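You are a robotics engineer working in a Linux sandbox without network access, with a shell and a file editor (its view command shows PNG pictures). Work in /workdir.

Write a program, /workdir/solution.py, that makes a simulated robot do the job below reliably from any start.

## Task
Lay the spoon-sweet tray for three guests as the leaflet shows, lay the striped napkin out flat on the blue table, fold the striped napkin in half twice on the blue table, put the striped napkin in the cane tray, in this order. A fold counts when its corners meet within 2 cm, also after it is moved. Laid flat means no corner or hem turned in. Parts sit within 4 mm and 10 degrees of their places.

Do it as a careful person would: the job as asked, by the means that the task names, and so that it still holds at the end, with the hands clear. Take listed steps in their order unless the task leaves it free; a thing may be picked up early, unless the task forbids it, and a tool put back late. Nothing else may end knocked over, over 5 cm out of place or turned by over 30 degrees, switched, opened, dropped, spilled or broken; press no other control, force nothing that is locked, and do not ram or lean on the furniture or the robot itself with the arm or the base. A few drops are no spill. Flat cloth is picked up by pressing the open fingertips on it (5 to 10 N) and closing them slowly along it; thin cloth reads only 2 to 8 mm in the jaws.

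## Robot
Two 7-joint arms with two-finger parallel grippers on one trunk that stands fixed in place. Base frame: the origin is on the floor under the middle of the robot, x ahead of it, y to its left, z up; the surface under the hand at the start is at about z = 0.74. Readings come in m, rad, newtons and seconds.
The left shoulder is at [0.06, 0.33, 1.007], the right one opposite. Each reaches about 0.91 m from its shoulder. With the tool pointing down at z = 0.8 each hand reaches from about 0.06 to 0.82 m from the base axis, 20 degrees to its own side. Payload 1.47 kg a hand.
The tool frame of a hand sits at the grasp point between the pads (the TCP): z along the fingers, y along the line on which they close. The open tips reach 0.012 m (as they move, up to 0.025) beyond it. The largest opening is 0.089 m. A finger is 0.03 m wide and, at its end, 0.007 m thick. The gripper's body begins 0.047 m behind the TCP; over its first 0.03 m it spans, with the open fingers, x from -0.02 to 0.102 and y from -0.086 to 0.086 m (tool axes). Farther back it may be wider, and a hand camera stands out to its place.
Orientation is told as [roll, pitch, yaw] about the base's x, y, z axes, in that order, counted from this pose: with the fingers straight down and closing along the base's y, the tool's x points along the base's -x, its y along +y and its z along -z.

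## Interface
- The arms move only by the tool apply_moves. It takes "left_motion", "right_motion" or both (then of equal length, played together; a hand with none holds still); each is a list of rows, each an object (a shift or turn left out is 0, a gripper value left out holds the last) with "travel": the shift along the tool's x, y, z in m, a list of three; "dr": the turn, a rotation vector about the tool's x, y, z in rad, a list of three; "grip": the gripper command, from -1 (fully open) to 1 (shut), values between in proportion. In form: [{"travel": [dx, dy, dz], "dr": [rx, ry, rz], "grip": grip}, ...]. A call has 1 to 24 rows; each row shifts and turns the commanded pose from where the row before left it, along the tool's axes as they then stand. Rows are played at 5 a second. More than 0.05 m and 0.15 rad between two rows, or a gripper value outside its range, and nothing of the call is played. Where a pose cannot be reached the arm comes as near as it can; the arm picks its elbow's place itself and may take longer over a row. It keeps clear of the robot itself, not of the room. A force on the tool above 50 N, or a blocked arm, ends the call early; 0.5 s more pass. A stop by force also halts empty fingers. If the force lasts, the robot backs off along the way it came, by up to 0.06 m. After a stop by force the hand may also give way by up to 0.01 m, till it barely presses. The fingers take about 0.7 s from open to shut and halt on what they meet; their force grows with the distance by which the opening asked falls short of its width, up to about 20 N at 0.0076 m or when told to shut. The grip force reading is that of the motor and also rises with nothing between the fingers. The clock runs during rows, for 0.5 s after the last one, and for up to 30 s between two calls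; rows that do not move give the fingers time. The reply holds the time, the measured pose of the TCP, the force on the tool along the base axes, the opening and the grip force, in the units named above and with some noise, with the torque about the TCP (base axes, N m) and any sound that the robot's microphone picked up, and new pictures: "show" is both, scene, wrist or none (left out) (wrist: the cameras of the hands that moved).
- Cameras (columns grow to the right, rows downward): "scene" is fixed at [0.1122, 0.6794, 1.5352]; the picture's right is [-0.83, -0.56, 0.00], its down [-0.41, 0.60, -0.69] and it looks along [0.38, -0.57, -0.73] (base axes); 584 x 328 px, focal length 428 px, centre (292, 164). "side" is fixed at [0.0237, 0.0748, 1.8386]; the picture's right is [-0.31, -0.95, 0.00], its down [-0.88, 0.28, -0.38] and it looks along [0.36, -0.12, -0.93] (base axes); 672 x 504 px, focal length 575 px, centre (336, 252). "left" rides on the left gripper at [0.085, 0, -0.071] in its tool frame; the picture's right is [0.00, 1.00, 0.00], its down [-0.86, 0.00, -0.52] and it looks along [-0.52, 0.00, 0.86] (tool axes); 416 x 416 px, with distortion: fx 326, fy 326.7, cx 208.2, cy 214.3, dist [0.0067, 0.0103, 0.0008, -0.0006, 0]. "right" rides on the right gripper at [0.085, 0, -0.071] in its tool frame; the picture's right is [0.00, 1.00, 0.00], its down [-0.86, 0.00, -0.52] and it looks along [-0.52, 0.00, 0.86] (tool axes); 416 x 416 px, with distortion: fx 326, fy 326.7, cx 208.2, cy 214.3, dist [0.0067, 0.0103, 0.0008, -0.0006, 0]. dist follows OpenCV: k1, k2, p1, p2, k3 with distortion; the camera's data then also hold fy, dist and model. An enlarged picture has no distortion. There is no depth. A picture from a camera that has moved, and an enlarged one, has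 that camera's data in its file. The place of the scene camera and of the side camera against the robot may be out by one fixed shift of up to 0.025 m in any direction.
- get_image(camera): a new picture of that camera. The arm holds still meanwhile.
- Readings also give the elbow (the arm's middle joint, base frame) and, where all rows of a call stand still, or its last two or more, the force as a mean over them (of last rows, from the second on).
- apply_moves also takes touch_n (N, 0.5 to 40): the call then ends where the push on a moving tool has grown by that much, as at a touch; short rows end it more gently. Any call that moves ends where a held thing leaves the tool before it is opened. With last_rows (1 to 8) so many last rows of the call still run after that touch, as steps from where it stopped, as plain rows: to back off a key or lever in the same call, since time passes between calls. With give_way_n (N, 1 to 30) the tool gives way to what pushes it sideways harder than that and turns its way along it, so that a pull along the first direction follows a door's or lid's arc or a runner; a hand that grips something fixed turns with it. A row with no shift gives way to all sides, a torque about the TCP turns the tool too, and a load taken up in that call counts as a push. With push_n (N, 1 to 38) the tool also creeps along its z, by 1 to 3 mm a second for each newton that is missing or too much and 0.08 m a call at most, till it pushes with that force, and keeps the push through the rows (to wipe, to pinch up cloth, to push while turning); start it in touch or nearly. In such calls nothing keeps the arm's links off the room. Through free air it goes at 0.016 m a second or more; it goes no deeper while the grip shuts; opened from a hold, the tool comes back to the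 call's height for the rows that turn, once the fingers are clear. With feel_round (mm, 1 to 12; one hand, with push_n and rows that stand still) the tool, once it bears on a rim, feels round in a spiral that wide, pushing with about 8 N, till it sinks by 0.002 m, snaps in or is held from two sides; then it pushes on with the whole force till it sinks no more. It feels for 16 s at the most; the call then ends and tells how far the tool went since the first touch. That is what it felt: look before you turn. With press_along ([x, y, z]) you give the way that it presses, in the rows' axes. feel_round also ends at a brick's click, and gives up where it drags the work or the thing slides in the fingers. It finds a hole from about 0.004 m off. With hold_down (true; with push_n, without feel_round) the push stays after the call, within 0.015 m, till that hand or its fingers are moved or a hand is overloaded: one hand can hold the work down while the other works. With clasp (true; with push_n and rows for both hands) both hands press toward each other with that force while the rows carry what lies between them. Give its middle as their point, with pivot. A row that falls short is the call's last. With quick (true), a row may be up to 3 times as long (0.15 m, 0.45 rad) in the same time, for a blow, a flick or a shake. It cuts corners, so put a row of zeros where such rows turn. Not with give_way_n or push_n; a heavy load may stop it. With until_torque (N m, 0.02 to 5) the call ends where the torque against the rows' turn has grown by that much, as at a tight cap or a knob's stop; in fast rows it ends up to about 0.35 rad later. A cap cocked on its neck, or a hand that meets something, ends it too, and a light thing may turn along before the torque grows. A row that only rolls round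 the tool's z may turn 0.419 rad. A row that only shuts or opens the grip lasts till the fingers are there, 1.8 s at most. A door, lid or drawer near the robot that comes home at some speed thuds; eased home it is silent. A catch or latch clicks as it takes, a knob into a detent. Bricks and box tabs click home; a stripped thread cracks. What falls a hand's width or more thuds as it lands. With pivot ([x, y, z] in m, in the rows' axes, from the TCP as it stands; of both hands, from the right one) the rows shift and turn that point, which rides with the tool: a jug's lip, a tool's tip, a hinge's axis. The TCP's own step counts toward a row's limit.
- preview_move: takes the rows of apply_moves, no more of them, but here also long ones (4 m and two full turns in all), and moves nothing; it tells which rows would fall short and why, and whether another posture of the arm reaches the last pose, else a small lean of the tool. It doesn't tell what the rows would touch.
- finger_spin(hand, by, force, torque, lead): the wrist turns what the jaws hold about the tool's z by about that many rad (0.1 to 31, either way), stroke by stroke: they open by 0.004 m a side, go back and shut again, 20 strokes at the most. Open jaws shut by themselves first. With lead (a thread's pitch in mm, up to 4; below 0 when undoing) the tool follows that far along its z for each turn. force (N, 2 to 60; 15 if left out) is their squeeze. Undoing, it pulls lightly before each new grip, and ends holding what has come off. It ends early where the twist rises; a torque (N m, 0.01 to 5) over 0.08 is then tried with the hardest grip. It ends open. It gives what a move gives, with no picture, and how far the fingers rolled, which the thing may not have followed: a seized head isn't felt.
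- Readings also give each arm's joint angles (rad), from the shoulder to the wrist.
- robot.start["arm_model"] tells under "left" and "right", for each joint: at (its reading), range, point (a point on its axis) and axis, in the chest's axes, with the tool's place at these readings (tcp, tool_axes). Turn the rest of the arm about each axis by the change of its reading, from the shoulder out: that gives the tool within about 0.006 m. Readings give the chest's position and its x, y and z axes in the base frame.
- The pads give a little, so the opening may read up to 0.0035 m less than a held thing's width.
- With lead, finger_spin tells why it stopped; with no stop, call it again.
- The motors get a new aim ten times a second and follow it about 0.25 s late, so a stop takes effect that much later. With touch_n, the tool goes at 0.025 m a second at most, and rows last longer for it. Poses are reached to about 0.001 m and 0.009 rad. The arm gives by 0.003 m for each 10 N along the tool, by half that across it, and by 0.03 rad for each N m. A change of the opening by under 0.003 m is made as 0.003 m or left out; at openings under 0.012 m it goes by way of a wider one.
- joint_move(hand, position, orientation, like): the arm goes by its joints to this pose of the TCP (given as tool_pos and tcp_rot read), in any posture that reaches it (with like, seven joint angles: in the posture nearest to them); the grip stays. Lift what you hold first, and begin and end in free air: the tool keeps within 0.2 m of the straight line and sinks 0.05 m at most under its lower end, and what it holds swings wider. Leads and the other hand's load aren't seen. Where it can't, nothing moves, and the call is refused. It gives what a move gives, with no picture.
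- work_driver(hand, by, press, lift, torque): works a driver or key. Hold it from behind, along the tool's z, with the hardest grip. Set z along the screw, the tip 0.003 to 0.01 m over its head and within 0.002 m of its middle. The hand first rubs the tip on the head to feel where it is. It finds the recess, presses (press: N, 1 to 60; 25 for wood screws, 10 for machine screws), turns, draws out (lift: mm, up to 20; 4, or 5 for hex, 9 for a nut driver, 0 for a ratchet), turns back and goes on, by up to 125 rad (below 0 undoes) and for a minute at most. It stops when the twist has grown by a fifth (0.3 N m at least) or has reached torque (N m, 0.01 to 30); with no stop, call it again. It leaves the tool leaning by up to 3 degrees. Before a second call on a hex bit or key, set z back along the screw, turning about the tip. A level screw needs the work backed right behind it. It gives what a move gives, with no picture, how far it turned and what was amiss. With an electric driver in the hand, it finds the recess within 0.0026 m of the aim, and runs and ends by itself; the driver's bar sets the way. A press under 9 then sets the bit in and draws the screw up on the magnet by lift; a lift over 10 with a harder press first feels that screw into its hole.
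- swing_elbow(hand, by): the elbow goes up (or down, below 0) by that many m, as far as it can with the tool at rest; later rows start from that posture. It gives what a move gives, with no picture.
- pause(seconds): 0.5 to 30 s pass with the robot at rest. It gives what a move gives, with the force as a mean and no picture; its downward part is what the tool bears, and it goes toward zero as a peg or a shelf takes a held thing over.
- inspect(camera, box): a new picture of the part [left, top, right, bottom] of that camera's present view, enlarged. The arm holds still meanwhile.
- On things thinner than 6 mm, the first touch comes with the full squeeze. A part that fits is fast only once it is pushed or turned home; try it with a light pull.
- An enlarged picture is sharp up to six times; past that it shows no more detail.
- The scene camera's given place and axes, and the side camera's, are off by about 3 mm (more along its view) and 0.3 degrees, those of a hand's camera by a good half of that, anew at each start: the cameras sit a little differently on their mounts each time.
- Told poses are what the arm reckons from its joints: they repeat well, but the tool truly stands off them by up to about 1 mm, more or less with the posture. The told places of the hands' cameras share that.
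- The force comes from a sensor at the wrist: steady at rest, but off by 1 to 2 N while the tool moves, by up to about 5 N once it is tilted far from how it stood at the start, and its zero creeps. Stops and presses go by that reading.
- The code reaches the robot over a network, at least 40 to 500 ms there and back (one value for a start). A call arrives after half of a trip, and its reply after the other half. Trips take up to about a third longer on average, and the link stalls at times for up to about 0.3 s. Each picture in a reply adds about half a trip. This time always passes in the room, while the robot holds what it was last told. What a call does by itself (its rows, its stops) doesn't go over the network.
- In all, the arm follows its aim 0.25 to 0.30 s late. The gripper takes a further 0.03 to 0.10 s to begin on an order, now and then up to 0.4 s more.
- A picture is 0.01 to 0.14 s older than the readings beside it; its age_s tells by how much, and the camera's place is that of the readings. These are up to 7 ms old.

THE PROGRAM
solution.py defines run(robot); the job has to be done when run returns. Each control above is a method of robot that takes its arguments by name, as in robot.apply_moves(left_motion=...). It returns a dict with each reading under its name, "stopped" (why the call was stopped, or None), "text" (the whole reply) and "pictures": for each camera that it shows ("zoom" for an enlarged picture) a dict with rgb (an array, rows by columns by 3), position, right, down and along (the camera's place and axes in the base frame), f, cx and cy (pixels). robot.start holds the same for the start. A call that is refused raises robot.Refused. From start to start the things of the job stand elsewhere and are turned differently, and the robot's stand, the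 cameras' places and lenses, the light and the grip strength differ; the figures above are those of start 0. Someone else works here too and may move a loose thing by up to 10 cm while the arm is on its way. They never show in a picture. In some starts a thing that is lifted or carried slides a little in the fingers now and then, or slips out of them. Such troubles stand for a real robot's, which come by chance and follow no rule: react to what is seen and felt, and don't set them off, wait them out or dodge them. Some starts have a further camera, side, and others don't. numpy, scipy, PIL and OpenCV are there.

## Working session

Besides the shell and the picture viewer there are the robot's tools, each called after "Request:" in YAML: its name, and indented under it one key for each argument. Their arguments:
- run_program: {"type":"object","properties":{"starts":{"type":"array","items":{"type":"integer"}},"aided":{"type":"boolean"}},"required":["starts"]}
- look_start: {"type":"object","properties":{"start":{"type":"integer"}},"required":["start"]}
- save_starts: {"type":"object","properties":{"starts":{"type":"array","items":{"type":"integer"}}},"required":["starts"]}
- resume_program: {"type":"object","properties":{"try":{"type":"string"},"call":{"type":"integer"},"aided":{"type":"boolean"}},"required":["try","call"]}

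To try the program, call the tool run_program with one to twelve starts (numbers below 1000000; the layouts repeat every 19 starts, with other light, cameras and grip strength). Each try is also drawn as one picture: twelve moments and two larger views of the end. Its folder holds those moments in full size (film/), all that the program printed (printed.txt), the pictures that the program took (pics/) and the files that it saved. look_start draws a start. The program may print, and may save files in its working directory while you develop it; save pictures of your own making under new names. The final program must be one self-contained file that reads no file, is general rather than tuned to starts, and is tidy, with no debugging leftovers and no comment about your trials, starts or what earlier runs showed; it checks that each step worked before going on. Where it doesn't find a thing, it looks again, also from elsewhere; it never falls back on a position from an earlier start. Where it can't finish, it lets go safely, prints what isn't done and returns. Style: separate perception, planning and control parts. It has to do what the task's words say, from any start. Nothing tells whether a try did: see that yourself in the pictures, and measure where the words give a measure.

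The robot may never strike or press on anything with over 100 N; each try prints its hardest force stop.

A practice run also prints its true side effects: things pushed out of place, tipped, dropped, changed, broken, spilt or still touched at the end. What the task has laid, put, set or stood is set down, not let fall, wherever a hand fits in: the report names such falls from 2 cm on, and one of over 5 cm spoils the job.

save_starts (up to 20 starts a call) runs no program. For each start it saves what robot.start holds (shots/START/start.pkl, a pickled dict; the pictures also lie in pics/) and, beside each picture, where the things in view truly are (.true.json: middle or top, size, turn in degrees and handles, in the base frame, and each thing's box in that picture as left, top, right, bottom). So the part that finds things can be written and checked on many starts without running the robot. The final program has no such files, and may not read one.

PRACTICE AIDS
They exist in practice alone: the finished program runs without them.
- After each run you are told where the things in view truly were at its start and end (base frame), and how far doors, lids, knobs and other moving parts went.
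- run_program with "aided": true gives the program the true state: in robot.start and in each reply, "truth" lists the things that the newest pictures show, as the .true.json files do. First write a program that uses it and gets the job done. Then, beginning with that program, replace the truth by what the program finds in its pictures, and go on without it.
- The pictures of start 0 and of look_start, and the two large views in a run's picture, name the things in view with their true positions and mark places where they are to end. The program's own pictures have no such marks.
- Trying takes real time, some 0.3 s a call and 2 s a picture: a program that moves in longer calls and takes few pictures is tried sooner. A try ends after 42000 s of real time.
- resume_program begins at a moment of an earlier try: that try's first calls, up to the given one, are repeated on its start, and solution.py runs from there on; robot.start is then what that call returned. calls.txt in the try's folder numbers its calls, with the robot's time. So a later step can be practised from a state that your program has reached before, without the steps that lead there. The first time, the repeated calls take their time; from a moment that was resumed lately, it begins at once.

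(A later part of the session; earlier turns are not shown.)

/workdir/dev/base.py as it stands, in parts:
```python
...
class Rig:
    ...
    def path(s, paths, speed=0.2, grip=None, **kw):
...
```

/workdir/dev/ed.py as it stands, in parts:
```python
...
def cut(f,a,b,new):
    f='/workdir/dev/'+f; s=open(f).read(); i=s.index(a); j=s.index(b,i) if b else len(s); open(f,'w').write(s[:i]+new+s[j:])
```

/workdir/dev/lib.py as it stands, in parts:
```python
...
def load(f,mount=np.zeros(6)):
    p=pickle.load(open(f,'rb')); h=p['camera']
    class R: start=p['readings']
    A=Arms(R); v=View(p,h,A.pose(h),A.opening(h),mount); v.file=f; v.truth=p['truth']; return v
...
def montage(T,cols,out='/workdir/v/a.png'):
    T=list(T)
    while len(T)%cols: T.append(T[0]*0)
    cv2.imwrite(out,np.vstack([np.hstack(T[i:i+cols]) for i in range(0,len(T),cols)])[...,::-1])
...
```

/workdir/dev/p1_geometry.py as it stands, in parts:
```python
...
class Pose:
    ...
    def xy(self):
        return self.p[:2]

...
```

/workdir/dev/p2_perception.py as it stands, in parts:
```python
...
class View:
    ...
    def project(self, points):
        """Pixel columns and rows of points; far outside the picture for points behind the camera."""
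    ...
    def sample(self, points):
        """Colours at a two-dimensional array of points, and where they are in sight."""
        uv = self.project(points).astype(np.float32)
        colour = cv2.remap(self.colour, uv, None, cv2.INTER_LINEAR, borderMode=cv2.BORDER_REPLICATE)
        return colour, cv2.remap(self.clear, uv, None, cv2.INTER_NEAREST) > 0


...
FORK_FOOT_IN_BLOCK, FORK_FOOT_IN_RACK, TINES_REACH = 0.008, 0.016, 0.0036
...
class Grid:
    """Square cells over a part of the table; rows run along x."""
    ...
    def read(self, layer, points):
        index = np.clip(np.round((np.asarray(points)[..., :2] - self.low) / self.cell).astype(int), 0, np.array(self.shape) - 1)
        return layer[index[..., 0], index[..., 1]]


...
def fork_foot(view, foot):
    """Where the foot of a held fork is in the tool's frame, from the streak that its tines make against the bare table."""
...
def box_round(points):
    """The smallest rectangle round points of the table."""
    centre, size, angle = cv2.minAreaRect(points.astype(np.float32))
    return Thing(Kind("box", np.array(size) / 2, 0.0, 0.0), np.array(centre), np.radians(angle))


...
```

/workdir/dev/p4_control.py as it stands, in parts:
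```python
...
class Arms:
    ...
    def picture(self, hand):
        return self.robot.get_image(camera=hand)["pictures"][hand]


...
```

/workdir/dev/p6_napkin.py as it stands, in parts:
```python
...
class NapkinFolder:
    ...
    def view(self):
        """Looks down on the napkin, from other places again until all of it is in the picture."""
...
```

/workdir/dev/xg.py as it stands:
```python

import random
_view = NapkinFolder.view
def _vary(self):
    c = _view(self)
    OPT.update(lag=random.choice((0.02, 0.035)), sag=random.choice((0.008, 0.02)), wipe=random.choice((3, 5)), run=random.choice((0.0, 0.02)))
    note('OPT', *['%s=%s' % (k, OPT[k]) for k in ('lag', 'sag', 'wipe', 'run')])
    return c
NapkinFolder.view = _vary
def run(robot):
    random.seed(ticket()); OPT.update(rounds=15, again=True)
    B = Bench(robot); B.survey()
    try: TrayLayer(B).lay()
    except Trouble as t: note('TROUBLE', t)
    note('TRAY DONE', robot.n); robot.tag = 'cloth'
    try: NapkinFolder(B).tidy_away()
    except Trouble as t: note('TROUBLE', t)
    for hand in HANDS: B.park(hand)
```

View /workdir/v/a.png

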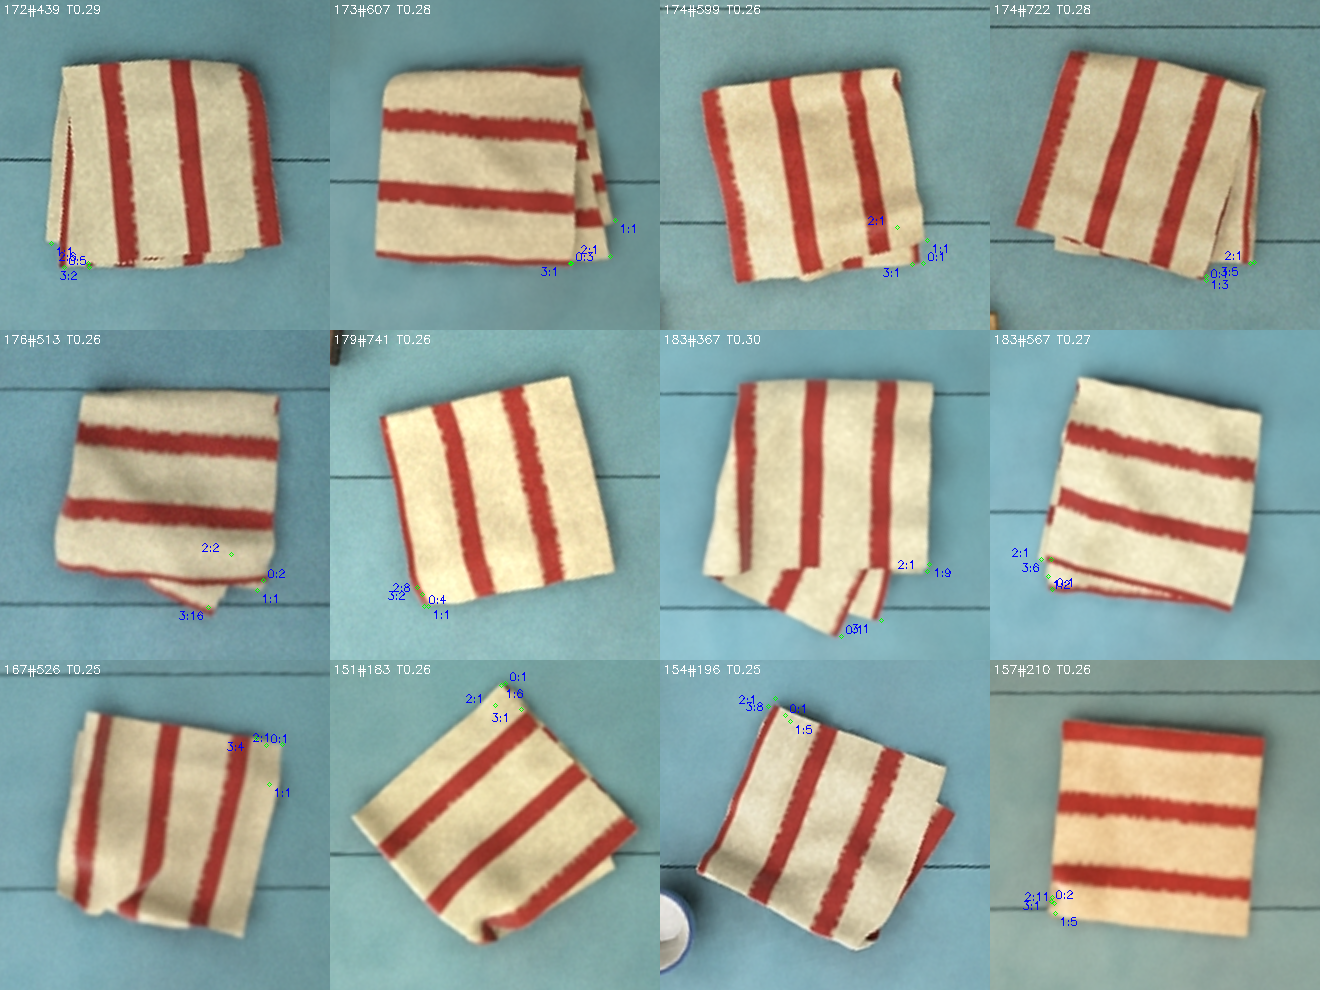

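```bash
cd /workdir; cat dev/p2_perception.py
```

```text
# ======================================================================================
# Perception
# ======================================================================================

BRIGHTNESS = np.array([1.0, 1.0, 1.0]) / 3
WARMTH = np.array([1.0, 0.0, -1.0])
TABLE_TINT = np.array([-0.27, 0.0, 0.03])


class View:
    """A hand camera's picture in log colours, with the table's colour as zero.
    `tint` stands in for that colour where the picture shows too little of the table."""

    def __init__(self, picture, hand, tool, opening, mount, tint=TABLE_TINT):
        self.picture, self.hand, self.tool = picture, hand, tool
        self.remount(mount)
        rgb = np.log(picture["rgb"].astype(np.float32) + 8)
        self.clear = np.ones(rgb.shape[:2], np.uint8)
        for side in (-1, 1):
            self.hide(tool.p + finger_corners(opening, side) @ tool.R.T)
        teal = rgb[..., 1] - rgb[..., 0]
        blue = (teal > 0.08) & (rgb[..., 2] - rgb[..., 0] > -0.08) & (self.clear > 0)
        if blue.sum() > 2000:
            table = np.median(rgb[blue & (teal > np.percentile(teal[blue], 75) - 0.08)], 0)
        else:
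            table = np.median(rgb[..., 1]) + tint
        self.colour, self.tint = (rgb - table).astype(np.float32), table - table[1]

    def remount(self, mount):
        """Corrects the told camera place by a shift and a turn in the camera's own axes."""
        told = np.array([self.picture[axis] for axis in ("right", "down", "along")]).T
        self.eye = np.array(self.picture["position"]) + told @ mount[:3]
        self.axes = told @ rotation(mount[3:])

    def project(self, points):
        """Pixel columns and rows of points; far outside the picture for points behind the camera."""
        p = self.picture
        local = (np.asarray(points, float) - self.eye) @ self.axes
        depth = np.maximum(local[..., 2], 1e-3)
        x, y = local[..., 0] / depth, local[..., 1] / depth
        k1, k2, p1, p2, _ = p.get("dist", np.zeros(5))
        r2 = np.minimum(x * x + y * y, 1.5)
        gain = 1 + k1 * r2 + k2 * r2 * r2
        x, y = x * gain + 2 * p1 * x * y + p2 * (r2 + 2 * x * x), y * gain + p1 * (r2 + 2 * y * y) + 2 * p2 * x * y
        uv = np.stack([p["cx"] + p["f"] * x, p["cy"] + p.get("fy", p["f"]) * y], -1) - 0.5
        return np.where(local[..., 2:] > 1e-3, np.clip(uv, -5000, 5000), -5000)

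    def hide(self, corners):
        """Marks the part of the picture that a body with these corners covers."""
        corners = corners[(corners - self.eye) @ self.axes[:, 2] > 0.01]
        if len(corners) > 2:
            cv2.fillConvexPoly(self.clear, cv2.convexHull(self.project(corners).round().astype(np.int32)), 0)

    def without(self, things):
        """The same view with all that these things cover hidden."""
        view = copy.copy(self)
        view.clear = self.clear.copy()
        for thing in things:
            view.hide(thing.corners(0.002))
        return view

    def sees(self, points):
        """The share of these points that is in sight."""
        return self.sample(np.reshape(points, (1, -1, 3)))[1].mean()

    def sample(self, points):
        """Colours at a two-dimensional array of points, and where they are in sight."""
        uv = self.project(points).astype(np.float32)
        colour = cv2.remap(self.colour, uv, None, cv2.INTER_LINEAR, borderMode=cv2.BORDER_REPLICATE)
        return colour, cv2.remap(self.clear, uv, None, cv2.INTER_NEAREST) > 0


def finger_corners(opening, side):
    tip = tip_length(opening)
    return np.array([[x, side * (opening / 2 + y), tip - z] for x in (-0.017, 0.017)
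                     for y, z in ((-0.001, -0.002), (0.009, -0.002), (-0.001, 0.045), (0.03, 0.045))])


@dataclass
class Edge:
    """A level edge of a thing, in the thing's frame. `contrast` weighs the colours so that they rise outward.
    An edge that tops a `wall` is sharp only where that wall faces away from the camera."""
    points: np.ndarray
    normals: np.ndarray
    contrast: np.ndarray
    height: float
    wall: bool = False


def rings(circles, contrast, height, count=32):
    normals = heading(np.arange(count) * 2 * np.pi / count).T
    return Edge(np.vstack([np.array([x, y]) + r * normals for x, y, r in circles]),
                np.tile(normals, (len(circles), 1)), np.array(contrast), height)


def frames(centres, half, contrast, height, spacing, wall=False):
    points, normals = [], []
    for centre, axis, side in itertools.product(centres, (0, 1), (-1, 1)):
        normal = side * np.eye(2)[axis]
        count = max(2, round(2 * half[1 - axis] / spacing))
        for along in np.linspace(-1, 1, count + 2)[1:-1] * half[1 - axis]:
            points.append(np.array(centre) + normal * half[axis] + np.eye(2)[1 - axis] * along)
            normals.append(normal)
    return Edge(np.array(points), np.array(normals), np.array(contrast), height, wall)


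@dataclass
class Kind:
    """What one kind of thing looks like, and the room it takes: a box with rounded corners."""
    name: str
    half: tuple
    radius: float
    height: float
    warmth: tuple = (0.0, 0.0)
    least_match: float = 0.5
    period: float = 0.0
    edges: list = field(default_factory=list)


@dataclass(eq=False)
class Thing:
    kind: Kind
    xy: np.ndarray
    yaw: float = 0.0
    lift: float = 0.0
    score: float = 0.0

    def outward(self, points):
        """Points of the thing's frame in the base frame."""
        return self.xy + np.asarray(points) @ turn2(self.yaw).T

    def inward(self, points):
        return (np.asarray(points)[..., :2] - self.xy) @ turn2(self.yaw)

    def gap(self, points):
        """Level distance of points from the thing; below zero inside it."""
        over = np.abs(self.inward(points)) - self.kind.half
        return np.linalg.norm(np.maximum(over, 0), axis=-1) + np.minimum(over.max(-1), 0) - self.kind.radius

    def corners(self, margin=0.0):
        around = heading(np.arange(0.5, 12) * np.pi / 6).T
        outline = self.outward(np.sign(around) * self.kind.half + around * (self.kind.radius + margin))
        return np.vstack([lifted(outline, self.lift + h) for h in (0.0, self.kind.height + margin)])


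CORK_TOP, POCKET_FLOOR, RACK_TOP = 0.016, 0.008, 0.042
POCKETS = {"jar": [(0.1, 0.0359)],
           "glass": [(x, 0.0359) for x in (0.025, -0.04, -0.105)],
           "dish": [(x, -0.0341) for x in (0.025, -0.04, -0.105)]}
POCKET_RADIUS = {"jar": 0.0258, "glass": 0.0211, "dish": 0.0191}
SLOTS = [(-0.024, 0.0), (0.0, 0.0), (0.024, 0.0)]
RACK_AT = np.array([0.0991, -0.0357])
LIGHTER, COOLER = np.array([0.5, 0.5, 0.0]), np.array([-0.7, 0.0, 0.7])

TRAY = Kind("serving tray", (0.145, 0.075), 0.0, 0.022, (0.5, 3.0), 0.3, 2 * np.pi,
            [rings([(*xy, POCKET_RADIUS[name]) for name in POCKETS for xy in POCKETS[name]], LIGHTER, CORK_TOP, count=20),
             frames([(0, 0)], (0.1446, 0.0747), (-0.4, 0.0, 1.0), 0.0208, 0.008, wall=True),
             frames([RACK_AT], (0.0357, 0.0107), (0.0, -1.0, 0.15), RACK_TOP - 0.0004, 0.004),
             frames(RACK_AT + SLOTS, (0.0051, 0.0025), LIGHTER, RACK_TOP, 0.003)])
JAR = Kind("jar", (0, 0), 0.0245, 0.068, (0.7, 3.0), 0.3, 0.0, [rings([(0, 0, 0.0225)], (-0.9, 0.0, 0.1), 0.0675)])
GLASS = Kind("glass", (0, 0), 0.024, 0.075, (-0.25, 0.4), 0.2, 0.0,
             [rings([(0, 0, 0.0218)], -LIGHTER, 0.075), rings([(0, 0, 0.0239)], LIGHTER, 0.075)])
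DISH = Kind("dish", (0, 0), 0.029, 0.032, (0.22, 0.95), 0.4, 0.0, [rings([(0, 0, 0.0263)], (-0.9, -0.3, 0.5), 0.0313)])
BLOCK = Kind("fork block", (0.042, 0.022), 0.0, 0.034, (0.6, 3.0), 0.35, np.pi,
             [frames([(0, 0)], (0.042, 0.022), COOLER, 0.0074, 0.003)])
BASKET = Kind("cane tray", (0.095, 0.095), 0.0, 0.022, (0.35, 3.0), 0.5, np.pi / 2,
              [frames([(0, 0)], (0.095, 0.095), COOLER, 0.022, 0.008, wall=True)])
LEAFLET = Kind("leaflet", (0.1, 0.21), 0.0, 0.0, (0.25, 3.0), 0.25, 2 * np.pi,
               [Edge(np.array([(-0.1, y) for y in np.linspace(-0.205, 0.205, 60)]), np.tile((-1.0, 0.0), (60, 1)),
                     np.array([-0.2, -0.4, -0.4]), 0.002)])
RACK = Kind("rack", (0.036, 0.0105), 0.0, RACK_TOP, period=np.pi,
            edges=[frames([(0, 0)], (0.0357, 0.0107), (0.0, -1.0, 0.15), RACK_TOP - 0.0004, 0.004),
                   frames(SLOTS, (0.0051, 0.0025), LIGHTER, RACK_TOP, 0.003)])
POCKET = {name: Kind("pocket", (0, 0), radius, CORK_TOP, edges=[rings([(0, 0, radius)], LIGHTER, CORK_TOP)])
          for name, radius in POCKET_RADIUS.items()}
FORK = Kind("fork", (0.0, 0.004), 0.0055, 0.104)
FORK_FOOT_IN_BLOCK, FORK_FOOT_IN_RACK, TINES_REACH = 0.008, 0.016, 0.0036
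PART_COUNTS = ((JAR, 1), (DISH, 3), (GLASS, 3))


class Grid:
    """Square cells over a part of the table; rows run along x."""

    def __init__(self, low, high, cell):
        self.low, self.cell = np.array(low, float), cell
        self.shape = tuple(np.ceil((np.array(high) - low) / cell).astype(int))
        self.xy = self.low + np.moveaxis(np.indices(self.shape), 0, -1) * cell

    @staticmethod
    def around(xy, reach, cell):
        return Grid(np.array(xy) - reach, np.array(xy) + reach, cell)

    def read(self, layer, points):
        index = np.clip(np.round((np.asarray(points)[..., :2] - self.low) / self.cell).astype(int), 0, np.array(self.shape) - 1)
        return layer[index[..., 0], index[..., 1]]


def edge_field(views, grid, edge):
    """The direction of an edge's colour step at each cell, as the mean over the views that see the cell."""
    total, count = np.zeros(grid.shape + (2,), np.float32), np.zeros(grid.shape, np.float32)
    for view in views:
        colour, seen = view.sample(lifted(grid.xy, edge.height))
        shade = (colour @ edge.contrast).astype(np.float32)
        step = np.stack([cv2.Sobel(shade, -1, 0, 1), cv2.Sobel(shade, -1, 1, 0)], -1) / 4
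        seen = cv2.erode(seen.astype(np.uint8), None)
        total += step * (seen / np.sqrt((step ** 2).sum(-1) + 0.12 ** 2))[..., None]
        count += seen
    return total / np.maximum(count, 1)[..., None]


def colour_field(views, grid, height, test):
    """At each cell, the share of the views seeing it in which its colour passes a test."""
    total, count = np.zeros(grid.shape, np.float32), np.zeros(grid.shape, np.float32)
    for view in views:
        colour, seen = view.sample(lifted(grid.xy, height))
        total += seen * test(colour)
        count += seen
    return total / np.maximum(count, 1)


def gather(layer, offsets, weights, cell):
    """At each cell, the weighted mean of a layer at these offsets from it."""
    cells = np.round(offsets / cell).astype(int)
    middle = np.abs(cells).max()
    kernel = np.zeros((2 * middle + 1,) * 2, np.float32)
    np.add.at(kernel, tuple(cells.T + middle), weights / len(cells))
    return cv2.filter2D(layer, -1, kernel, borderType=cv2.BORDER_CONSTANT)


def find(views, kind, grid, table, count=1, yaws=None, taken=()):
    """The places on the table, best first, where a kind's edges and colour match and no `taken` thing stands."""
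    edges = kind.edges[:2]
    if yaws is None:
        yaws = np.arange(0, max(kind.period, 1e-6), 1.5 * grid.cell / (np.hypot(*kind.half) + kind.radius))
    fields = [edge_field(views, grid, edge) for edge in edges]
    top = colour_field(views, grid, kind.height, lambda c: (c @ WARMTH > kind.warmth[0]) & (c @ WARMTH < kind.warmth[1]))
    spots = np.mgrid[-1:1:7j, -1:1:7j].reshape(2, -1).T * (0.7 * np.array(kind.half) + 0.55 * kind.radius)
    best, best_yaw = np.zeros(grid.shape), np.zeros(grid.shape)
    for yaw in yaws:
        turn = turn2(yaw)
        score = sum(gather(steps[..., axis], edge.points @ turn.T, edge.normals @ turn[axis], grid.cell)
                    for edge, steps in zip(edges, fields) for axis in (0, 1)) / len(edges)
        score *= gather(top, spots @ turn.T, 1.0, grid.cell)
        best_yaw[score > best] = yaw
        best = np.maximum(best, score)
    if table:
        best[table.gap(grid.xy) > 0.005] = 0
    found = []
    while len(found) < count:
        for thing in (*taken, *found[-1:]):
            best[thing.gap(grid.xy) < 0.7 * (min(kind.half) + kind.radius)] = 0
        cell = np.unravel_index(best.argmax(), grid.shape)
        if best[cell] < kind.least_match:
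            break
        found.append(fit(views, Thing(kind, grid.xy[cell], best_yaw[cell])))
        found[-1].match = best[cell]
    return found


def sight_edges(view, thing, reach):
    """Looks for the thing's edges within reach of where they should be.
    Gives the model's points, normals and heights, the rays on which they were found, and how many are in sight."""
    offsets = np.linspace(-reach, reach, 33)
    pixel = dist(view.eye, lifted(thing.xy, thing.lift + thing.kind.height)) / view.picture["f"]
    blur = max(0.6 * pixel / (offsets[1] - offsets[0]), 0.7)
    columns, in_sight = [], 0
    for edge in thing.kind.edges:
        points, normals = thing.outward(edge.points), edge.normals @ turn2(thing.yaw).T
        line = lifted(points[:, None] + offsets[:, None] * normals[:, None], thing.lift + edge.height)
        colour, seen = view.sample(line)
        seen = seen.all(1) & ~(edge.wall & (((view.eye[:2] - points) * normals).sum(1) > 0))
        step = ndimage.gaussian_filter1d(colour @ edge.contrast, blur, axis=1, order=1, mode="nearest")
        peak, rows = step.argmax(1), np.arange(len(points))
        good = seen & (peak > 0) & (peak < len(offsets) - 1) & (step[rows, peak] * blur > 0.015)
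        rays = (line[rows, peak] - view.eye) @ view.axes
        columns.append([a[good] for a in (edge.points, edge.normals, np.full(len(points), edge.height), rays)])
        in_sight += seen.sum()
    return [np.concatenate(parts) for parts in zip(*columns)], in_sight


def misfit(view, sighting, thing):
    """How far the sighted edges lie outside the thing's, in pixels."""
    points, normals, heights, rays = sighting
    rays = rays @ view.axes.T
    rays = rays * ((TABLE_Z + thing.lift + heights - view.eye[2]) / rays[:, 2])[:, None]
    off = ((thing.inward(view.eye + rays) - points) * normals).sum(1)
    return off * view.picture["f"] / np.linalg.norm(rays, axis=1)


FREE, UNTURNED = (20, 20, 2), (300, 300, 1000)
MOUNT_TRUST = (400, 400, 400, 200, 200, 200)


def fit(views, guess, reaches=(0.006, 0.003, 0.002), trust=FREE, mount=None):
    """Moves a thing onto its edges in the views; its score is the share of the edge points in sight that agree.
    `trust` weighs the guess's x, y and yaw. With `mount`, the camera's correction is fitted too, in place."""
    def placed(x):
        return Thing(guess.kind, guess.xy + x[:2], guess.yaw + x[2] * (guess.kind.period > 0), guess.lift)

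    def residuals(x):
        if mount is not None:
            mount[:] = x[3:]
            for view in views:
                view.remount(mount)
        return np.concatenate([misfit(view, s, placed(x)) for view, (s, _) in zip(views, sightings)] + [x * prior])

    x = np.concatenate([np.zeros(3), [] if mount is None else mount])
    prior = np.array(trust + MOUNT_TRUST)[:len(x)]
    for reach in reaches:
        sightings = [sight_edges(view, placed(x), reach) for view in views]
        x = optimize.least_squares(residuals, x, loss="cauchy", f_scale=max(0.6, 200 * reach), x_scale=1 / prior).x
    thing = placed(x)
    agreeing = (np.abs(residuals(x)[:-len(x)]) < 1.5).sum()
    thing.score = agreeing / max(sum(n for _, n in sightings), min(40, 0.4 * sum(len(e.points) for e in guess.kind.edges)))
    return thing


def fork_foot(view, foot):
    """Where the foot of a held fork is in the tool's frame, from the streak that its tines make against the bare table."""
    grid = Grid((-0.01, -0.008), (0.014, 0.008), 0.0002)
    colour, _ = view.sample(view.tool.p + np.dstack([grid.xy, np.full(grid.shape, foot[2])]) @ view.tool.R.T)
    odd = ndimage.gaussian_filter(np.linalg.norm(colour - np.median(colour, 1, keepdims=True), axis=-1), 1.5)
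    if odd.max() < 0.2 or not is_table(np.median(colour, (0, 1))):
        return foot
    labels, _ = ndimage.label(odd > 0.45 * odd.max())
    streak = grid.xy[labels == labels.flat[odd.argmax()]]
    end = streak[:, 0].max()
    return np.array([end - TINES_REACH, streak[streak[:, 0] > end - 0.004, 1].mean(), foot[2]])


def box_round(points):
    """The smallest rectangle round points of the table."""
    centre, size, angle = cv2.minAreaRect(points.astype(np.float32))
    return Thing(Kind("box", np.array(size) / 2, 0.0, 0.0), np.array(centre), np.radians(angle))


def is_table(colour):
    return (np.abs(colour @ WARMTH) < 0.22) & (np.abs(colour @ [-0.5, 1.0, -0.5]) < 0.12)


def find_table(views, grid):
    """The table top, as the box around the largest patch of its colour."""
    blue = ndimage.binary_opening(colour_field(views, grid, 0.0, is_table) > 0.7, iterations=3)
    labels, _ = ndimage.label(blue)
    return box_round(grid.xy[labels == np.argmax(np.bincount(labels[blue]))])


class Scene:
    """What is known about the things on the table."""
    AREA, BACK = ((0.12, -0.74), (1.0, 0.82)), ((0.55, -0.45), (1.2, 0.6))

    def __init__(self):
        self.table = self.tray = self.block = self.basket = self.leaflet = self.napkin = None
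        self.loose, self.seated = [], []
        self.forks_in_block, self.forks_in_rack = list(SLOTS), []

    def seat(self, kind, place):
        return Thing(kind, self.tray.outward(place), self.tray.yaw, POCKET_FLOOR)

    def rack(self):
        return Thing(RACK, self.tray.outward(RACK_AT), self.tray.yaw)

    def block_fork(self, slot):
        return Thing(FORK, self.block.outward(slot), self.block.yaw, FORK_FOOT_IN_BLOCK)

    def rack_fork(self, slot):
        return Thing(FORK, self.tray.outward(RACK_AT + slot), self.tray.yaw, FORK_FOOT_IN_RACK)

    def standing(self):
        """The things that stand on the table itself."""
        return [thing for thing in (self.tray, self.basket, self.leaflet, self.block, *self.loose) if thing]

    def upright(self):
        """The parts that can hide something of the tray or the fork block."""
        return (self.loose + [self.seat(*seat) for seat in self.seated]
                + [self.block_fork(slot) for slot in self.forks_in_block if self.block]
                + [self.rack_fork(slot) for slot in self.forks_in_rack])

    def solids(self):
        """All that a hand has to keep clear of."""
        solids = self.upright() + [thing for thing in (self.tray, self.block, self.basket) if thing]
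        if self.tray:
            solids.append(self.rack())
        if self.leaflet:
            solids += [Thing(Kind("leaflet", (0.1 - 0.015 * step, 0.215), 0.0, 0.046 * (step + 1)),
                             self.leaflet.outward((0.015 * step, 0)), self.leaflet.yaw) for step in range(6)]
        return solids

    def survey(self, views):
        """Finds all things anew in views from high up. Tells whether nothing is missing."""
        def best(kind, cell, count=1, yaws=None):
            return find(views, kind, Grid(*self.AREA, cell), self.table, count, yaws, self.standing())

        self.table = find_table(views, Grid(*self.AREA, 0.004))
        known, self.loose = (self.tray, self.basket, self.leaflet, self.block), []
        self.tray = self.block = self.basket = self.leaflet = None
        near = None if known[0] is None else known[0].yaw + np.arange(-1, 1, 0.03)
        self.tray = (best(TRAY, 0.003, yaws=near) or known[:1])[0]
        self.basket = (best(BASKET, 0.003) or known[1:2])[0]
        self.leaflet = (find(views, LEAFLET, Grid(*self.BACK, 0.004), None, 1, np.arange(-0.8, 0.8, 0.025), self.standing())
                        or known[2:3])[0]
        near = None if known[3] is None else known[3].yaw + np.arange(-1.5, 1.5, 0.06)
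        self.block = (best(BLOCK, 0.002, yaws=near) or known[3:])[0]
        for kind, count in PART_COUNTS:
            self.loose += best(kind, 0.0015, count - sum(seat[0] is kind for seat in self.seated))
        cloth = Cloth(views, Grid(*self.AREA, 0.002), self)
        self.napkin = cloth.centre if cloth.found else self.napkin
        return all((self.tray, self.basket, self.block, cloth.found)) and len(self.loose) + len(self.seated) == 7

    def refresh(self, view, thing, held=(), least_shift=0.0):
        """Brings a thing up to date from a close view, also if it was moved. Tells whether it was found.
        From a view that is too poor for fine work, shifts under `least_shift` are not believed."""
        views = [view.without([other for other in (*self.upright(), *held) if other is not thing])]
        found = fit(views, thing, (0.009, 0.004, 0.002))
        if found.score < 0.7:
            yaws = thing.yaw + np.arange(-0.8, 0.8, 0.03) if thing.kind.period else None
            grid = Grid.around(thing.xy, 0.15 + np.hypot(*thing.kind.half), 0.003 if thing.kind.half[0] > 0.05 else 0.0015)
            others = [other for other in self.standing() if other is not thing]
            found = max([found, *find(views, thing.kind, grid, self.table, 1, yaws, others)], key=lambda t: t.score)
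        note('   refresh', thing.kind.name, found.xy, found.xy - thing.xy, found.yaw - thing.yaw, found.score)
        thing.score = found.score
        if found.score >= 0.5 and dist(found.xy, thing.xy) >= least_shift:
            thing.xy, thing.yaw = found.xy, found.yaw
        return found.score >= 0.5

    def align_tray(self, view, landmark, held):
        """Shifts the tray by what a view shows of one of its pockets or its rack. Tells whether that was seen."""
        found = fit([view.without([*self.upright(), held])], landmark, (0.006, 0.003, 0.0015), UNTURNED)
        note('   align', (found.xy - landmark.xy) * 1000, found.score)
        if found.score >= 0.65:
            self.tray.xy = self.tray.xy + found.xy - landmark.xy
        return found.score >= 0.65
```

```bash
cd /workdir; cat dev/t26.py; cat dev/lib.py; sed -n '/^def fold_pinches/,/^def plan_stowing/p' dev/old/v32/p3b_napkin.py
```

```text
# fork probes: sighted foot (x y), true centre in the tool, then for each probe the offset and depth; slot estimate's error in tool axes
import sys,re; sys.path.insert(0,'/workdir/dev')
from lib import *
for d in sorted(glob.glob('/workdir/runs/'+sys.argv[1])):
    kind=None; out=''; k=0
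    for l in open(d+'/log.txt'):
        if l.startswith('TRAY DONE'): break
        if l.startswith('PLAN'):
            kind=l.split()[1]; k=0
            if kind=='fork': out+='\n   %s t%s '%(re.search(r"hand='(\w)",l)[1],re.search(r'tilt=([-\d.]+)',l)[1])
        if kind!='fork' or k>2: continue
        m=re.match(r'  #(\d+) pic (\w+) look<sight',l)
        if m:
            n=int(m[1]); v=load(f'{d}/c{n:03d}.pkl'); F=[t for t in v.truth if t['name']=='sweet fork']
            if F: f=max(F,key=lambda t:t['centre'][2]); c=(np.array(f['centre'])-v.tool.p)@v.tool.R*1000; out+=' #%d c[%.1f %.1f]t%d'%(n,*c[:2],f.get('tilt',0))
        if l.startswith('TINES'): k+=1; out+=' s[%s %s]'%tuple('%.1f'%float(x) for x in re.findall(r'-?\d+\.\d*',l)[:2])
        if l.startswith('   align'): out+=' a[%.1f %.1f]%.1f'%tuple(float(x) for x in re.findall(r'-?\d+\.\d*',l)[:3])
        if l.startswith('DOWN'): out+=' %.0f'%(1000*float(l.split()[-1]))
    print(d[-3:],out)
import glob,pickle,sys,os
_src=''.join(open(f).read() for f in sorted(glob.glob('/workdir/dev/p[0-9]*.py'),key=lambda f:f.replace('_','0')))
def note(*a): print(*a)
exec(compile(_src,'src','exec'))
np.set_printoptions(precision=4,suppress=True,linewidth=200)
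def load(f,mount=np.zeros(6)):
    p=pickle.load(open(f,'rb')); h=p['camera']
    class R: start=p['readings']
    A=Arms(R); v=View(p,h,A.pose(h),A.opening(h),mount); v.file=f; v.truth=p['truth']; return v
def views(d,mount=np.zeros(6)): return [load(f,mount) for f in sorted(glob.glob(f'/workdir/runs/{d}/c*.pkl'))]
def known(V,name):
    o={}
    for v in V:
        for t in v.truth or []:
            if t['name']==name and 'centre' in t: o[tuple(t['centre'])]=t
    return list(o.values())
def montage(T,cols,out='/workdir/v/a.png'):
    T=list(T)
    while len(T)%cols: T.append(T[0]*0)
    cv2.imwrite(out,np.vstack([np.hstack(T[i:i+cols]) for i in range(0,len(T),cols)])[...,::-1])
def plane(v,o,a,b,ha,hb,res,step=0.01,grid=0.3):
    S,T=np.meshgrid(np.arange(-ha,ha,res),np.arange(hb,-hb,-res))
    uv=v.project(np.array(o)+S[...,None]*np.array(a)+T[...,None]*np.array(b)).astype(np.float32)
    im=cv2.remap(v.picture['rgb'],uv,None,cv2.INTER_CUBIC); ov=im.copy()
    for k in range(-40,41):
        u=int(round((k*step+ha)/res)); w=int(round((hb-k*step)/res)); col=(255,0,0) if k==0 else (255,255,0) if k%5==0 else (255,255,255)
        cv2.line(ov,(u,0),(u,5000),col,1); cv2.line(ov,(0,w),(5000,w),col,1)
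    return cv2.addWeighted(im,1-grid,ov,grid,0)
def overlay(v,things,scale=1.0,label=''):
    im=v.picture['rgb'].copy(); im[v.clear==0]=(im[v.clear==0]*0.6+(0,0,60)).astype(np.uint8); im=cv2.resize(im,None,fx=scale,fy=scale,interpolation=cv2.INTER_CUBIC if scale>=1 else cv2.INTER_AREA)
    for t in things:
        (pts,nrm,h,rays),n=sight_edges(v,t,0.002); r=misfit(v,(pts,nrm,h,rays),t)
        for e in t.kind.edges:
            P=t.outward(e.points); N=e.normals@turn2(t.yaw).T; H=t.lift+e.height
            for u in v.project(lifted(P,H)): cv2.circle(im,tuple(((u+0.5)*scale).astype(int).tolist()),1,(255,0,0),-1)
        for u,a in zip(v.project(lifted(t.outward(pts),h+t.lift)),r): cv2.circle(im,tuple(((u+0.5)*scale).astype(int).tolist()),1,(0,255,0) if abs(a)<1.5 else (255,255,0),-1)
    cv2.putText(im,v.file.split('/')[-1][:-4]+' '+label,(4,14),0,0.45,(255,255,0),1)
    return im
def refreshes(d,pat='*'):
    out=[]
    for f in sorted(glob.glob(f'/workdir/runs/{d}/f[0-9]*_{pat}.pk')):
        r=pickle.load(open(f,'rb')); v=load(f'/workdir/runs/{d}/c{r["n"]:03d}.pkl'); v.eye,v.axes=r['eye'],r['axes']
        m=copy.copy(v); m.clear=np.unpackbits(r['clear'])[:416*416].reshape(416,416); r['v'],r['m']=v,m; r['chain']=v.picture['chain']; out.append(r)
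    return out
KINDS={k.name:k for k in (TRAY,JAR,GLASS,DISH,BLOCK,BASKET)}
def fold_pinches(line, style):
    return {hand: Pinch(line.end(hand), heading(line.yaw), style) for hand in HANDS}


def plan_fold(cloth, style, site, table, solids, tilt):
    """Both hands pinch up the ends of a middle line, let the halves hang together, and draw them onto the table:
    on the left of the site, where both hands reach, and turned so that they can take the next middle line."""
    corners, options, best = cloth.corners(), [], None
    middles = (corners + np.roll(corners, -1, 0)) / 2
    for k in range(4):
        first, length = Line.between(middles[k], middles[k - 2]), dist(middles[k - 1], middles[k - 3]) / 2
        if first.span < 2.4 * length and abs(wrap(first.yaw - site.yaw)) < 2.2:
            first.span -= 0.016 if first.span > 0.75 * NAPKIN_SIDE else 0.008
            if plan_carry(fold_pinches(first, style), first, [], [], solids).margin > -0.005:
                options += [(first, length, *choice) for choice in itertools.product(
                    np.linspace(-1.75, 1.75, 15), (-1, 1), (0.06, 0.1, 0.02), (1.0, 0.7))]
    for first, length, swing, way, aside, part in sorted(options, key=lambda o: abs(o[2]) + 8 * (1 - o[5]) + 10 * abs(o[4] - 0.06)):
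        half = Thing(Kind("napkin", (length / 2, first.span / 2 + 0.008), 0.0, 0.0), site.outward((0, aside)), first.yaw + swing)
        margin = min(-table.gap(half.corners()).max() - 0.005, *(solid.gap(half.corners()).min() - 0.01 for solid in solids))
        if first.span > 0.75 * NAPKIN_SIDE and margin > 0:
            lines = [Line(half.xy, half.yaw + turn, length - 0.008) for turn in (-np.pi / 2, np.pi / 2)]
            margin = max(plan_carry(fold_pinches(line, style), line, [], [], solids).margin for line in lines) - 0.005
        if best and margin < min(best.margin, 0.01):
            continue
        hanging, raised = length - style.opening / 2, replace(first, height=0.1)
        last = Line(half.outward((way * (hanging - length / 2), 0)), half.yaw, first.span - 0.003, 0.008, -way * tilt * part)
        down = drape(last, way, hanging, OPT["run"], OPT["glide"])
        carry = plan_carry(fold_pinches(first, style), first, [raised] + hoist(raised, down[0])[1::2], down, solids)
        carry.margin = min(carry.margin, margin)
        if best is None or carry.margin > best.margin:
            best = carry
        if best.margin > 0.008:
            break
    return best


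def plan_stowing(cloth, spine, basket, solids):
```

```bash
cd /workdir; cat > dev/t27.py <<'E'
# fork sighting crops in the tool's plane
import sys,re; sys.path.insert(0,'/workdir/dev')
from lib import *
T=[]
for d in sorted(glob.glob('/workdir/runs/'+sys.argv[1])):
    L=open(d+'/log.txt').read().split('\n'); k=0; mounts={}
    for i,l in enumerate(L):
        if l.startswith('PLAN'): k=0
        if l.startswith('mount'): mounts[l.split()[1]]=np.array([float(x) for x in re.findall(r'-?\d+\.\d*',l)[:6]])/1000
        m=re.match(r'  #(\d+) pic (\w+) look<sight',l)
        if m and k<1:
            k+=1; n=int(m[1]); v=load(f'{d}/c{n:03d}.pkl',mounts.get(m[2],np.zeros(6))); s=np.array([float(x) for x in re.findall(r'-?\d+\.\d*',L[i+1])[:3]])/1000
            F=[t for t in v.truth if t['name']=='sweet fork']; f=max(F,key=lambda t:t['centre'][2]); c=(np.array(f['centre'])-v.tool.p)@v.tool.R
            g=Grid((-0.016,-0.011),(0.016,0.011),0.00016)
            uv=v.project(v.tool.p+np.dstack([g.xy,np.full(g.shape,s[2])])@v.tool.R.T).astype(np.float32)
            im=cv2.remap(v.picture['rgb'],uv,None,cv2.INTER_CUBIC)
            new=fork_foot(v,np.array([0,0,s[2]]))
            for p,col in ((new[:2]+(TINES_REACH,0),(255,0,0)),(c[:2]+(TINES_REACH,0),(0,255,0))):
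                q=(p-g.low)/g.cell; cv2.circle(im,(int(q[1]),int(q[0])),2,col,-1)
            cv2.putText(im,'%s#%d'%(d[-3:],n),(2,196),0,0.4,(255,255,0),1); cv2.putText(im,'%.1f %.1f'%tuple(new[:2]*1000),(2,180),0,0.4,(255,255,0),1); T.append(im)
montage(T,10)
E
OMP_NUM_THREADS=1 python3 dev/t27.py '033*'
```

```text
(no output)
```

View /workdir/v/a.png

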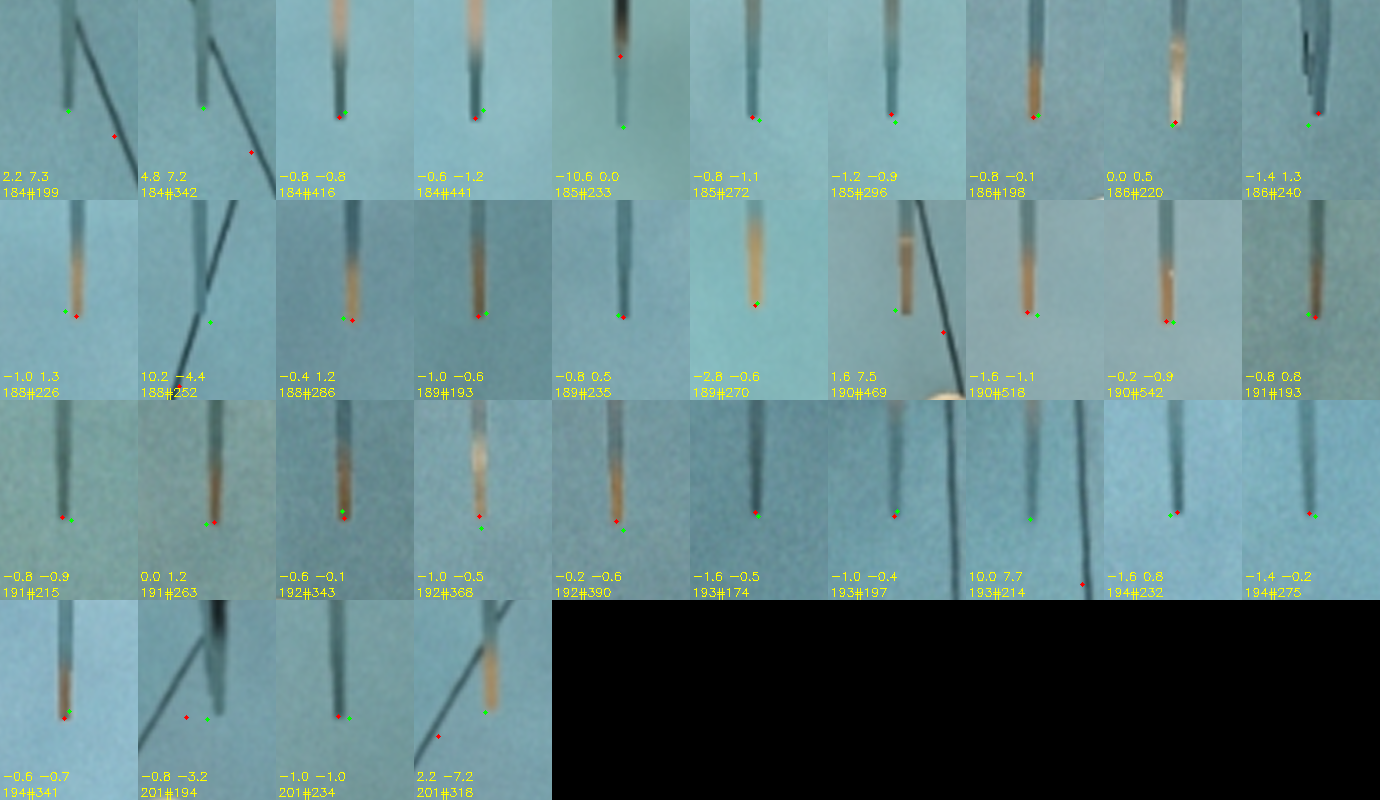

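```bash
cd /workdir; OMP_NUM_THREADS=1 python3 dev/t26.py '033*' | cut -c1-230
```

```text
184 
   r t0.0  #199 c[-1.8 0.0]t0 s[2.2 7.3] a[1.8 4.8]1.0 42 42 42 #214 c[-2.6 -0.3]t0 s[10.2 7.3] a[-0.2 0.4]1.0 42 42 42 42 42 #239 c[-2.3 -0.3]t0 s[10.2 5.9]
   r t0.0  #342 c[-2.3 -0.4]t1 s[4.8 7.2] a[-1.2 -0.2]1.0 42 42 42 #364 c[-2.2 0.5]t1 s[10.2 7.2] a[0.1 1.1]1.0 42 42 42 42 42 #391 c[-2.0 -0.6]t1 s[-3.6 -0.7]
   l t0.0  #416 c[-1.6 0.1]t0 s[-0.8 -0.8] a[2.0 -0.3]1.0 15
   l t0.0  #441 c[-2.0 0.1]t0 s[-0.6 -1.2] a[0.1 -0.2]0.8 16
185 
   r t0.0  #233 c[0.7 0.4]t0 s[-10.6 0.0] a[-1.3 -1.5]1.0 42 42 42 #253 c[0.7 -0.0]t0 s[-0.6 -0.1] a[-0.3 -0.0]1.0 16
   l t0.0  #272 c[-0.3 0.1]t0 s[-0.8 -1.1] a[1.4 1.6]1.0 16
   l t0.0  #296 c[0.1 -0.2]t1 s[-1.2 -0.9] a[0.3 -0.4]0.8 16
186 
   r t0.0  #198 c[-1.2 0.5]t0 s[-0.8 -0.1] a[-0.3 0.1]1.0 16
   r t0.0  #220 c[0.4 -0.0]t0 s[0.0 0.5] a[-0.1 -0.7]1.0 16
   r t0.0  #240 c[0.5 -0.4]t0 s[-1.4 1.3] a[0.2 0.5]0.8 41 42 42 #265 c[-0.7 -0.3]t1 s[-1.6 1.2] a[0.6 0.3]0.8 16
187 
188 
   l t0.0  #226 c[-1.7 -0.4]t0 s[-1.0 1.3] a[-0.4 0.2]1.0 16
   l t0.0  #252 c[0.1 0.6]t1 s[10.2 -4.4] a[0.2 0.2]1.0 48 42 37
   l t0.0  #286 c[-0.6 -0.3]t0 s[-0.4 1.2] a[-0.4 -0.2]0.8 16
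189 
   l t0.0  #193 c[-1.5 0.6]t0 s[-1.0 -0.6] a[-0.8 0.2]1.0 42 42 42 #215 c[-1.9 -0.3]t0 s[-2.4 1.5] a[-0.1 -0.0]1.0 16
   l t0.0  #235 c[-1.2 -0.4]t0 s[-0.8 0.5] a[-0.0 -0.0]1.0 16
   r t0.0  #270 c[-3.1 -0.3]t1 s[-2.8 -0.6] a[0.8 1.1]0.7 42 42 16
190 
   l t0.0  #469 c[-1.9 -0.3]t0 s[1.6 7.5] a[0.3 -0.3]1.0 42 42 42 #495 c[-1.2 0.3]t0 s[-2.2 -1.7] a[-0.1 0.1]1.0 16
   l t0.0  #518 c[-1.1 0.5]t0 s[-1.6 -1.1] a[-0.0 -0.0]1.0 16
   l t0.0  #542 c[-0.0 0.2]t0 s[-0.2 -0.9] a[0.1 -0.1]0.8 16
191 
   l t0.0  #193 c[-1.3 -0.3]t1 s[-0.8 0.8] a[-0.8 0.2]1.0 16
   l t0.0  #215 c[-0.3 0.4]t0 s[-0.8 -0.9] a[-0.0 0.0]1.0 42 42 42 #241 c[-0.7 -0.0]t0 s[-0.4 1.9] a[0.3 -0.2]1.0 16
   l t0.0  #263 c[0.3 0.0]t0 s[0.0 1.2] a[-0.3 -0.1]0.8 16
192 
   l t0.0  #343 c[-1.8 -0.4]t0 s[-0.6 -0.1] a[-0.3 0.1]1.0 42 16
   l t0.0  #368 c[0.9 -0.2]t0 s[-1.0 -0.5] a[0.0 0.3]1.0 16
   l t0.0  #390 c[1.3 0.5]t0 s[-0.2 -0.6] a[0.4 -0.3]0.8 42 16
193 
   l t0.0  #174 c[-0.9 0.0]t0 s[-1.6 -0.5] a[-0.2 -0.4]1.0 16
   l t0.0  #197 c[-1.7 0.1]t0 s[-1.0 -0.4] a[0.2 0.3]1.0 16
   l t0.0  #214 c[-0.5 -0.6]t0 s[10.0 7.7] a[0.1 -0.1]0.9 48 36
194 
   r t0.0  #232 c[-1.2 -0.4]t0 s[-1.6 0.8] a[0.1 -0.1]1.0 42 42 42 #255 c[-1.4 -0.2]t0 s[-2.4 -0.9] a[-0.0 0.1]1.0 16
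   r t0.0  #275 c[-1.0 0.7]t1 s[-1.4 -0.2] a[-0.0 -0.3]1.0 41 42 42 #290 c[-1.2 0.4]t1 s[-1.8 -0.1] a[-0.1 0.1]1.0 42 42 42 42 42 #320 c[-1.1 -0.2]t1 s[-3.2 -0.7]
   l t0.0  #341 c[-1.8 0.1]t0 s[-0.6 -0.7] a[2.6 0.0]0.9 42 42 42 #360 c[-1.2 0.3]t0 s[-1.6 1.0] a[0.1 -0.3]0.8 16
201 
   l t0.0  #194 c[-0.4 0.1]t0 s[-0.8 -3.2] a[-2.8 0.3]1.0 42 41 42 #211 c[-0.5 -0.0]t0 s[-2.2 1.2] a[0.4 0.5]1.0 16
   l t0.0  #234 c[-0.6 0.8]t0 s[-1.0 -1.0] a[0.1 -0.5]1.0 42 42 42 #248 c[-2.8 0.4]t0 s[-3.8 0.5] a[-0.4 0.7]1.0 42 42 42 42 42 #276 c[-2.5 -0.0]t0 s[-3.4 0.6]
   l t0.0  #318 c[-1.6 0.4]t0 s[2.2 -7.2] a[0.5 -0.8]0.9 42 42 42 #340 c[-1.5 0.7]t1 s[-3.0 1.2] a[0.1 0.8]0.8 16
```

```bash
cd /workdir; mkdir -p dev/old/v33; cp dev/p*.py dev/xg.py dev/debug.py dev/old/v33/; cat dev/ed.py; cat > /tmp/e.py <<'E'
import sys; sys.path.insert(0,'/workdir/dev')
from ed import *
cut('p2_perception.py','def fork_foot(view, foot):','def box_round(','''def fork_foot(view, foot):
    """Where the foot of a held fork is in the tool's frame, from the streak that its tines make against the table.
    None if there is no such streak, or anything else behind it."""
    grid = Grid((-0.012, -0.008), (0.014, 0.008), 0.0002)
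    colour, _ = view.sample(view.tool.p + np.dstack([grid.xy, np.full(grid.shape, foot[2])]) @ view.tool.R.T)
    odd = ndimage.gaussian_filter(np.linalg.norm(colour - np.median(colour, 1, keepdims=True), axis=-1), 1.5)
    ridge = odd.max(1)
    if ridge[:10].max() < 0.1 or max(odd[:, :12].max(), odd[:, -12:].max(), ridge[-5:].max()) > 0.15:
        return None
    faint = np.flatnonzero(ridge > 0.09)[-1]
    end = np.flatnonzero(ridge > 0.5 * ridge[max(faint - 15, 0):faint + 1].max())[-1]
    return np.array([grid.xy[end, 0, 0] - TINES_REACH, grid.xy[0, odd[max(end - 15, 0):end + 1].sum(0).argmax(), 1], foot[2]])


''')
E
python3 /tmp/e.py; sed -i 's/new=fork_foot(v,np.array(\[0,0,s\[2\]\]))/new=fork_foot(v,np.array([0,0,s[2]])); new=np.array([0.012,0.009,0]) if new is None else new/; s/if m and k<1/if m and k<2/' dev/t27.py; OMP_NUM_THREADS=1 python3 dev/t27.py '033*'
```

```text
def sub(f,a,b,n=1):
    f='/workdir/dev/'+f; s=open(f).read(); assert s.count(a)>=1,(f,a); open(f,'w').write(s.replace(a,b) if n==0 else s.replace(a,b,n))
def cut(f,a,b,new):
    f='/workdir/dev/'+f; s=open(f).read(); i=s.index(a); j=s.index(b,i) if b else len(s); open(f,'w').write(s[:i]+new+s[j:])
```

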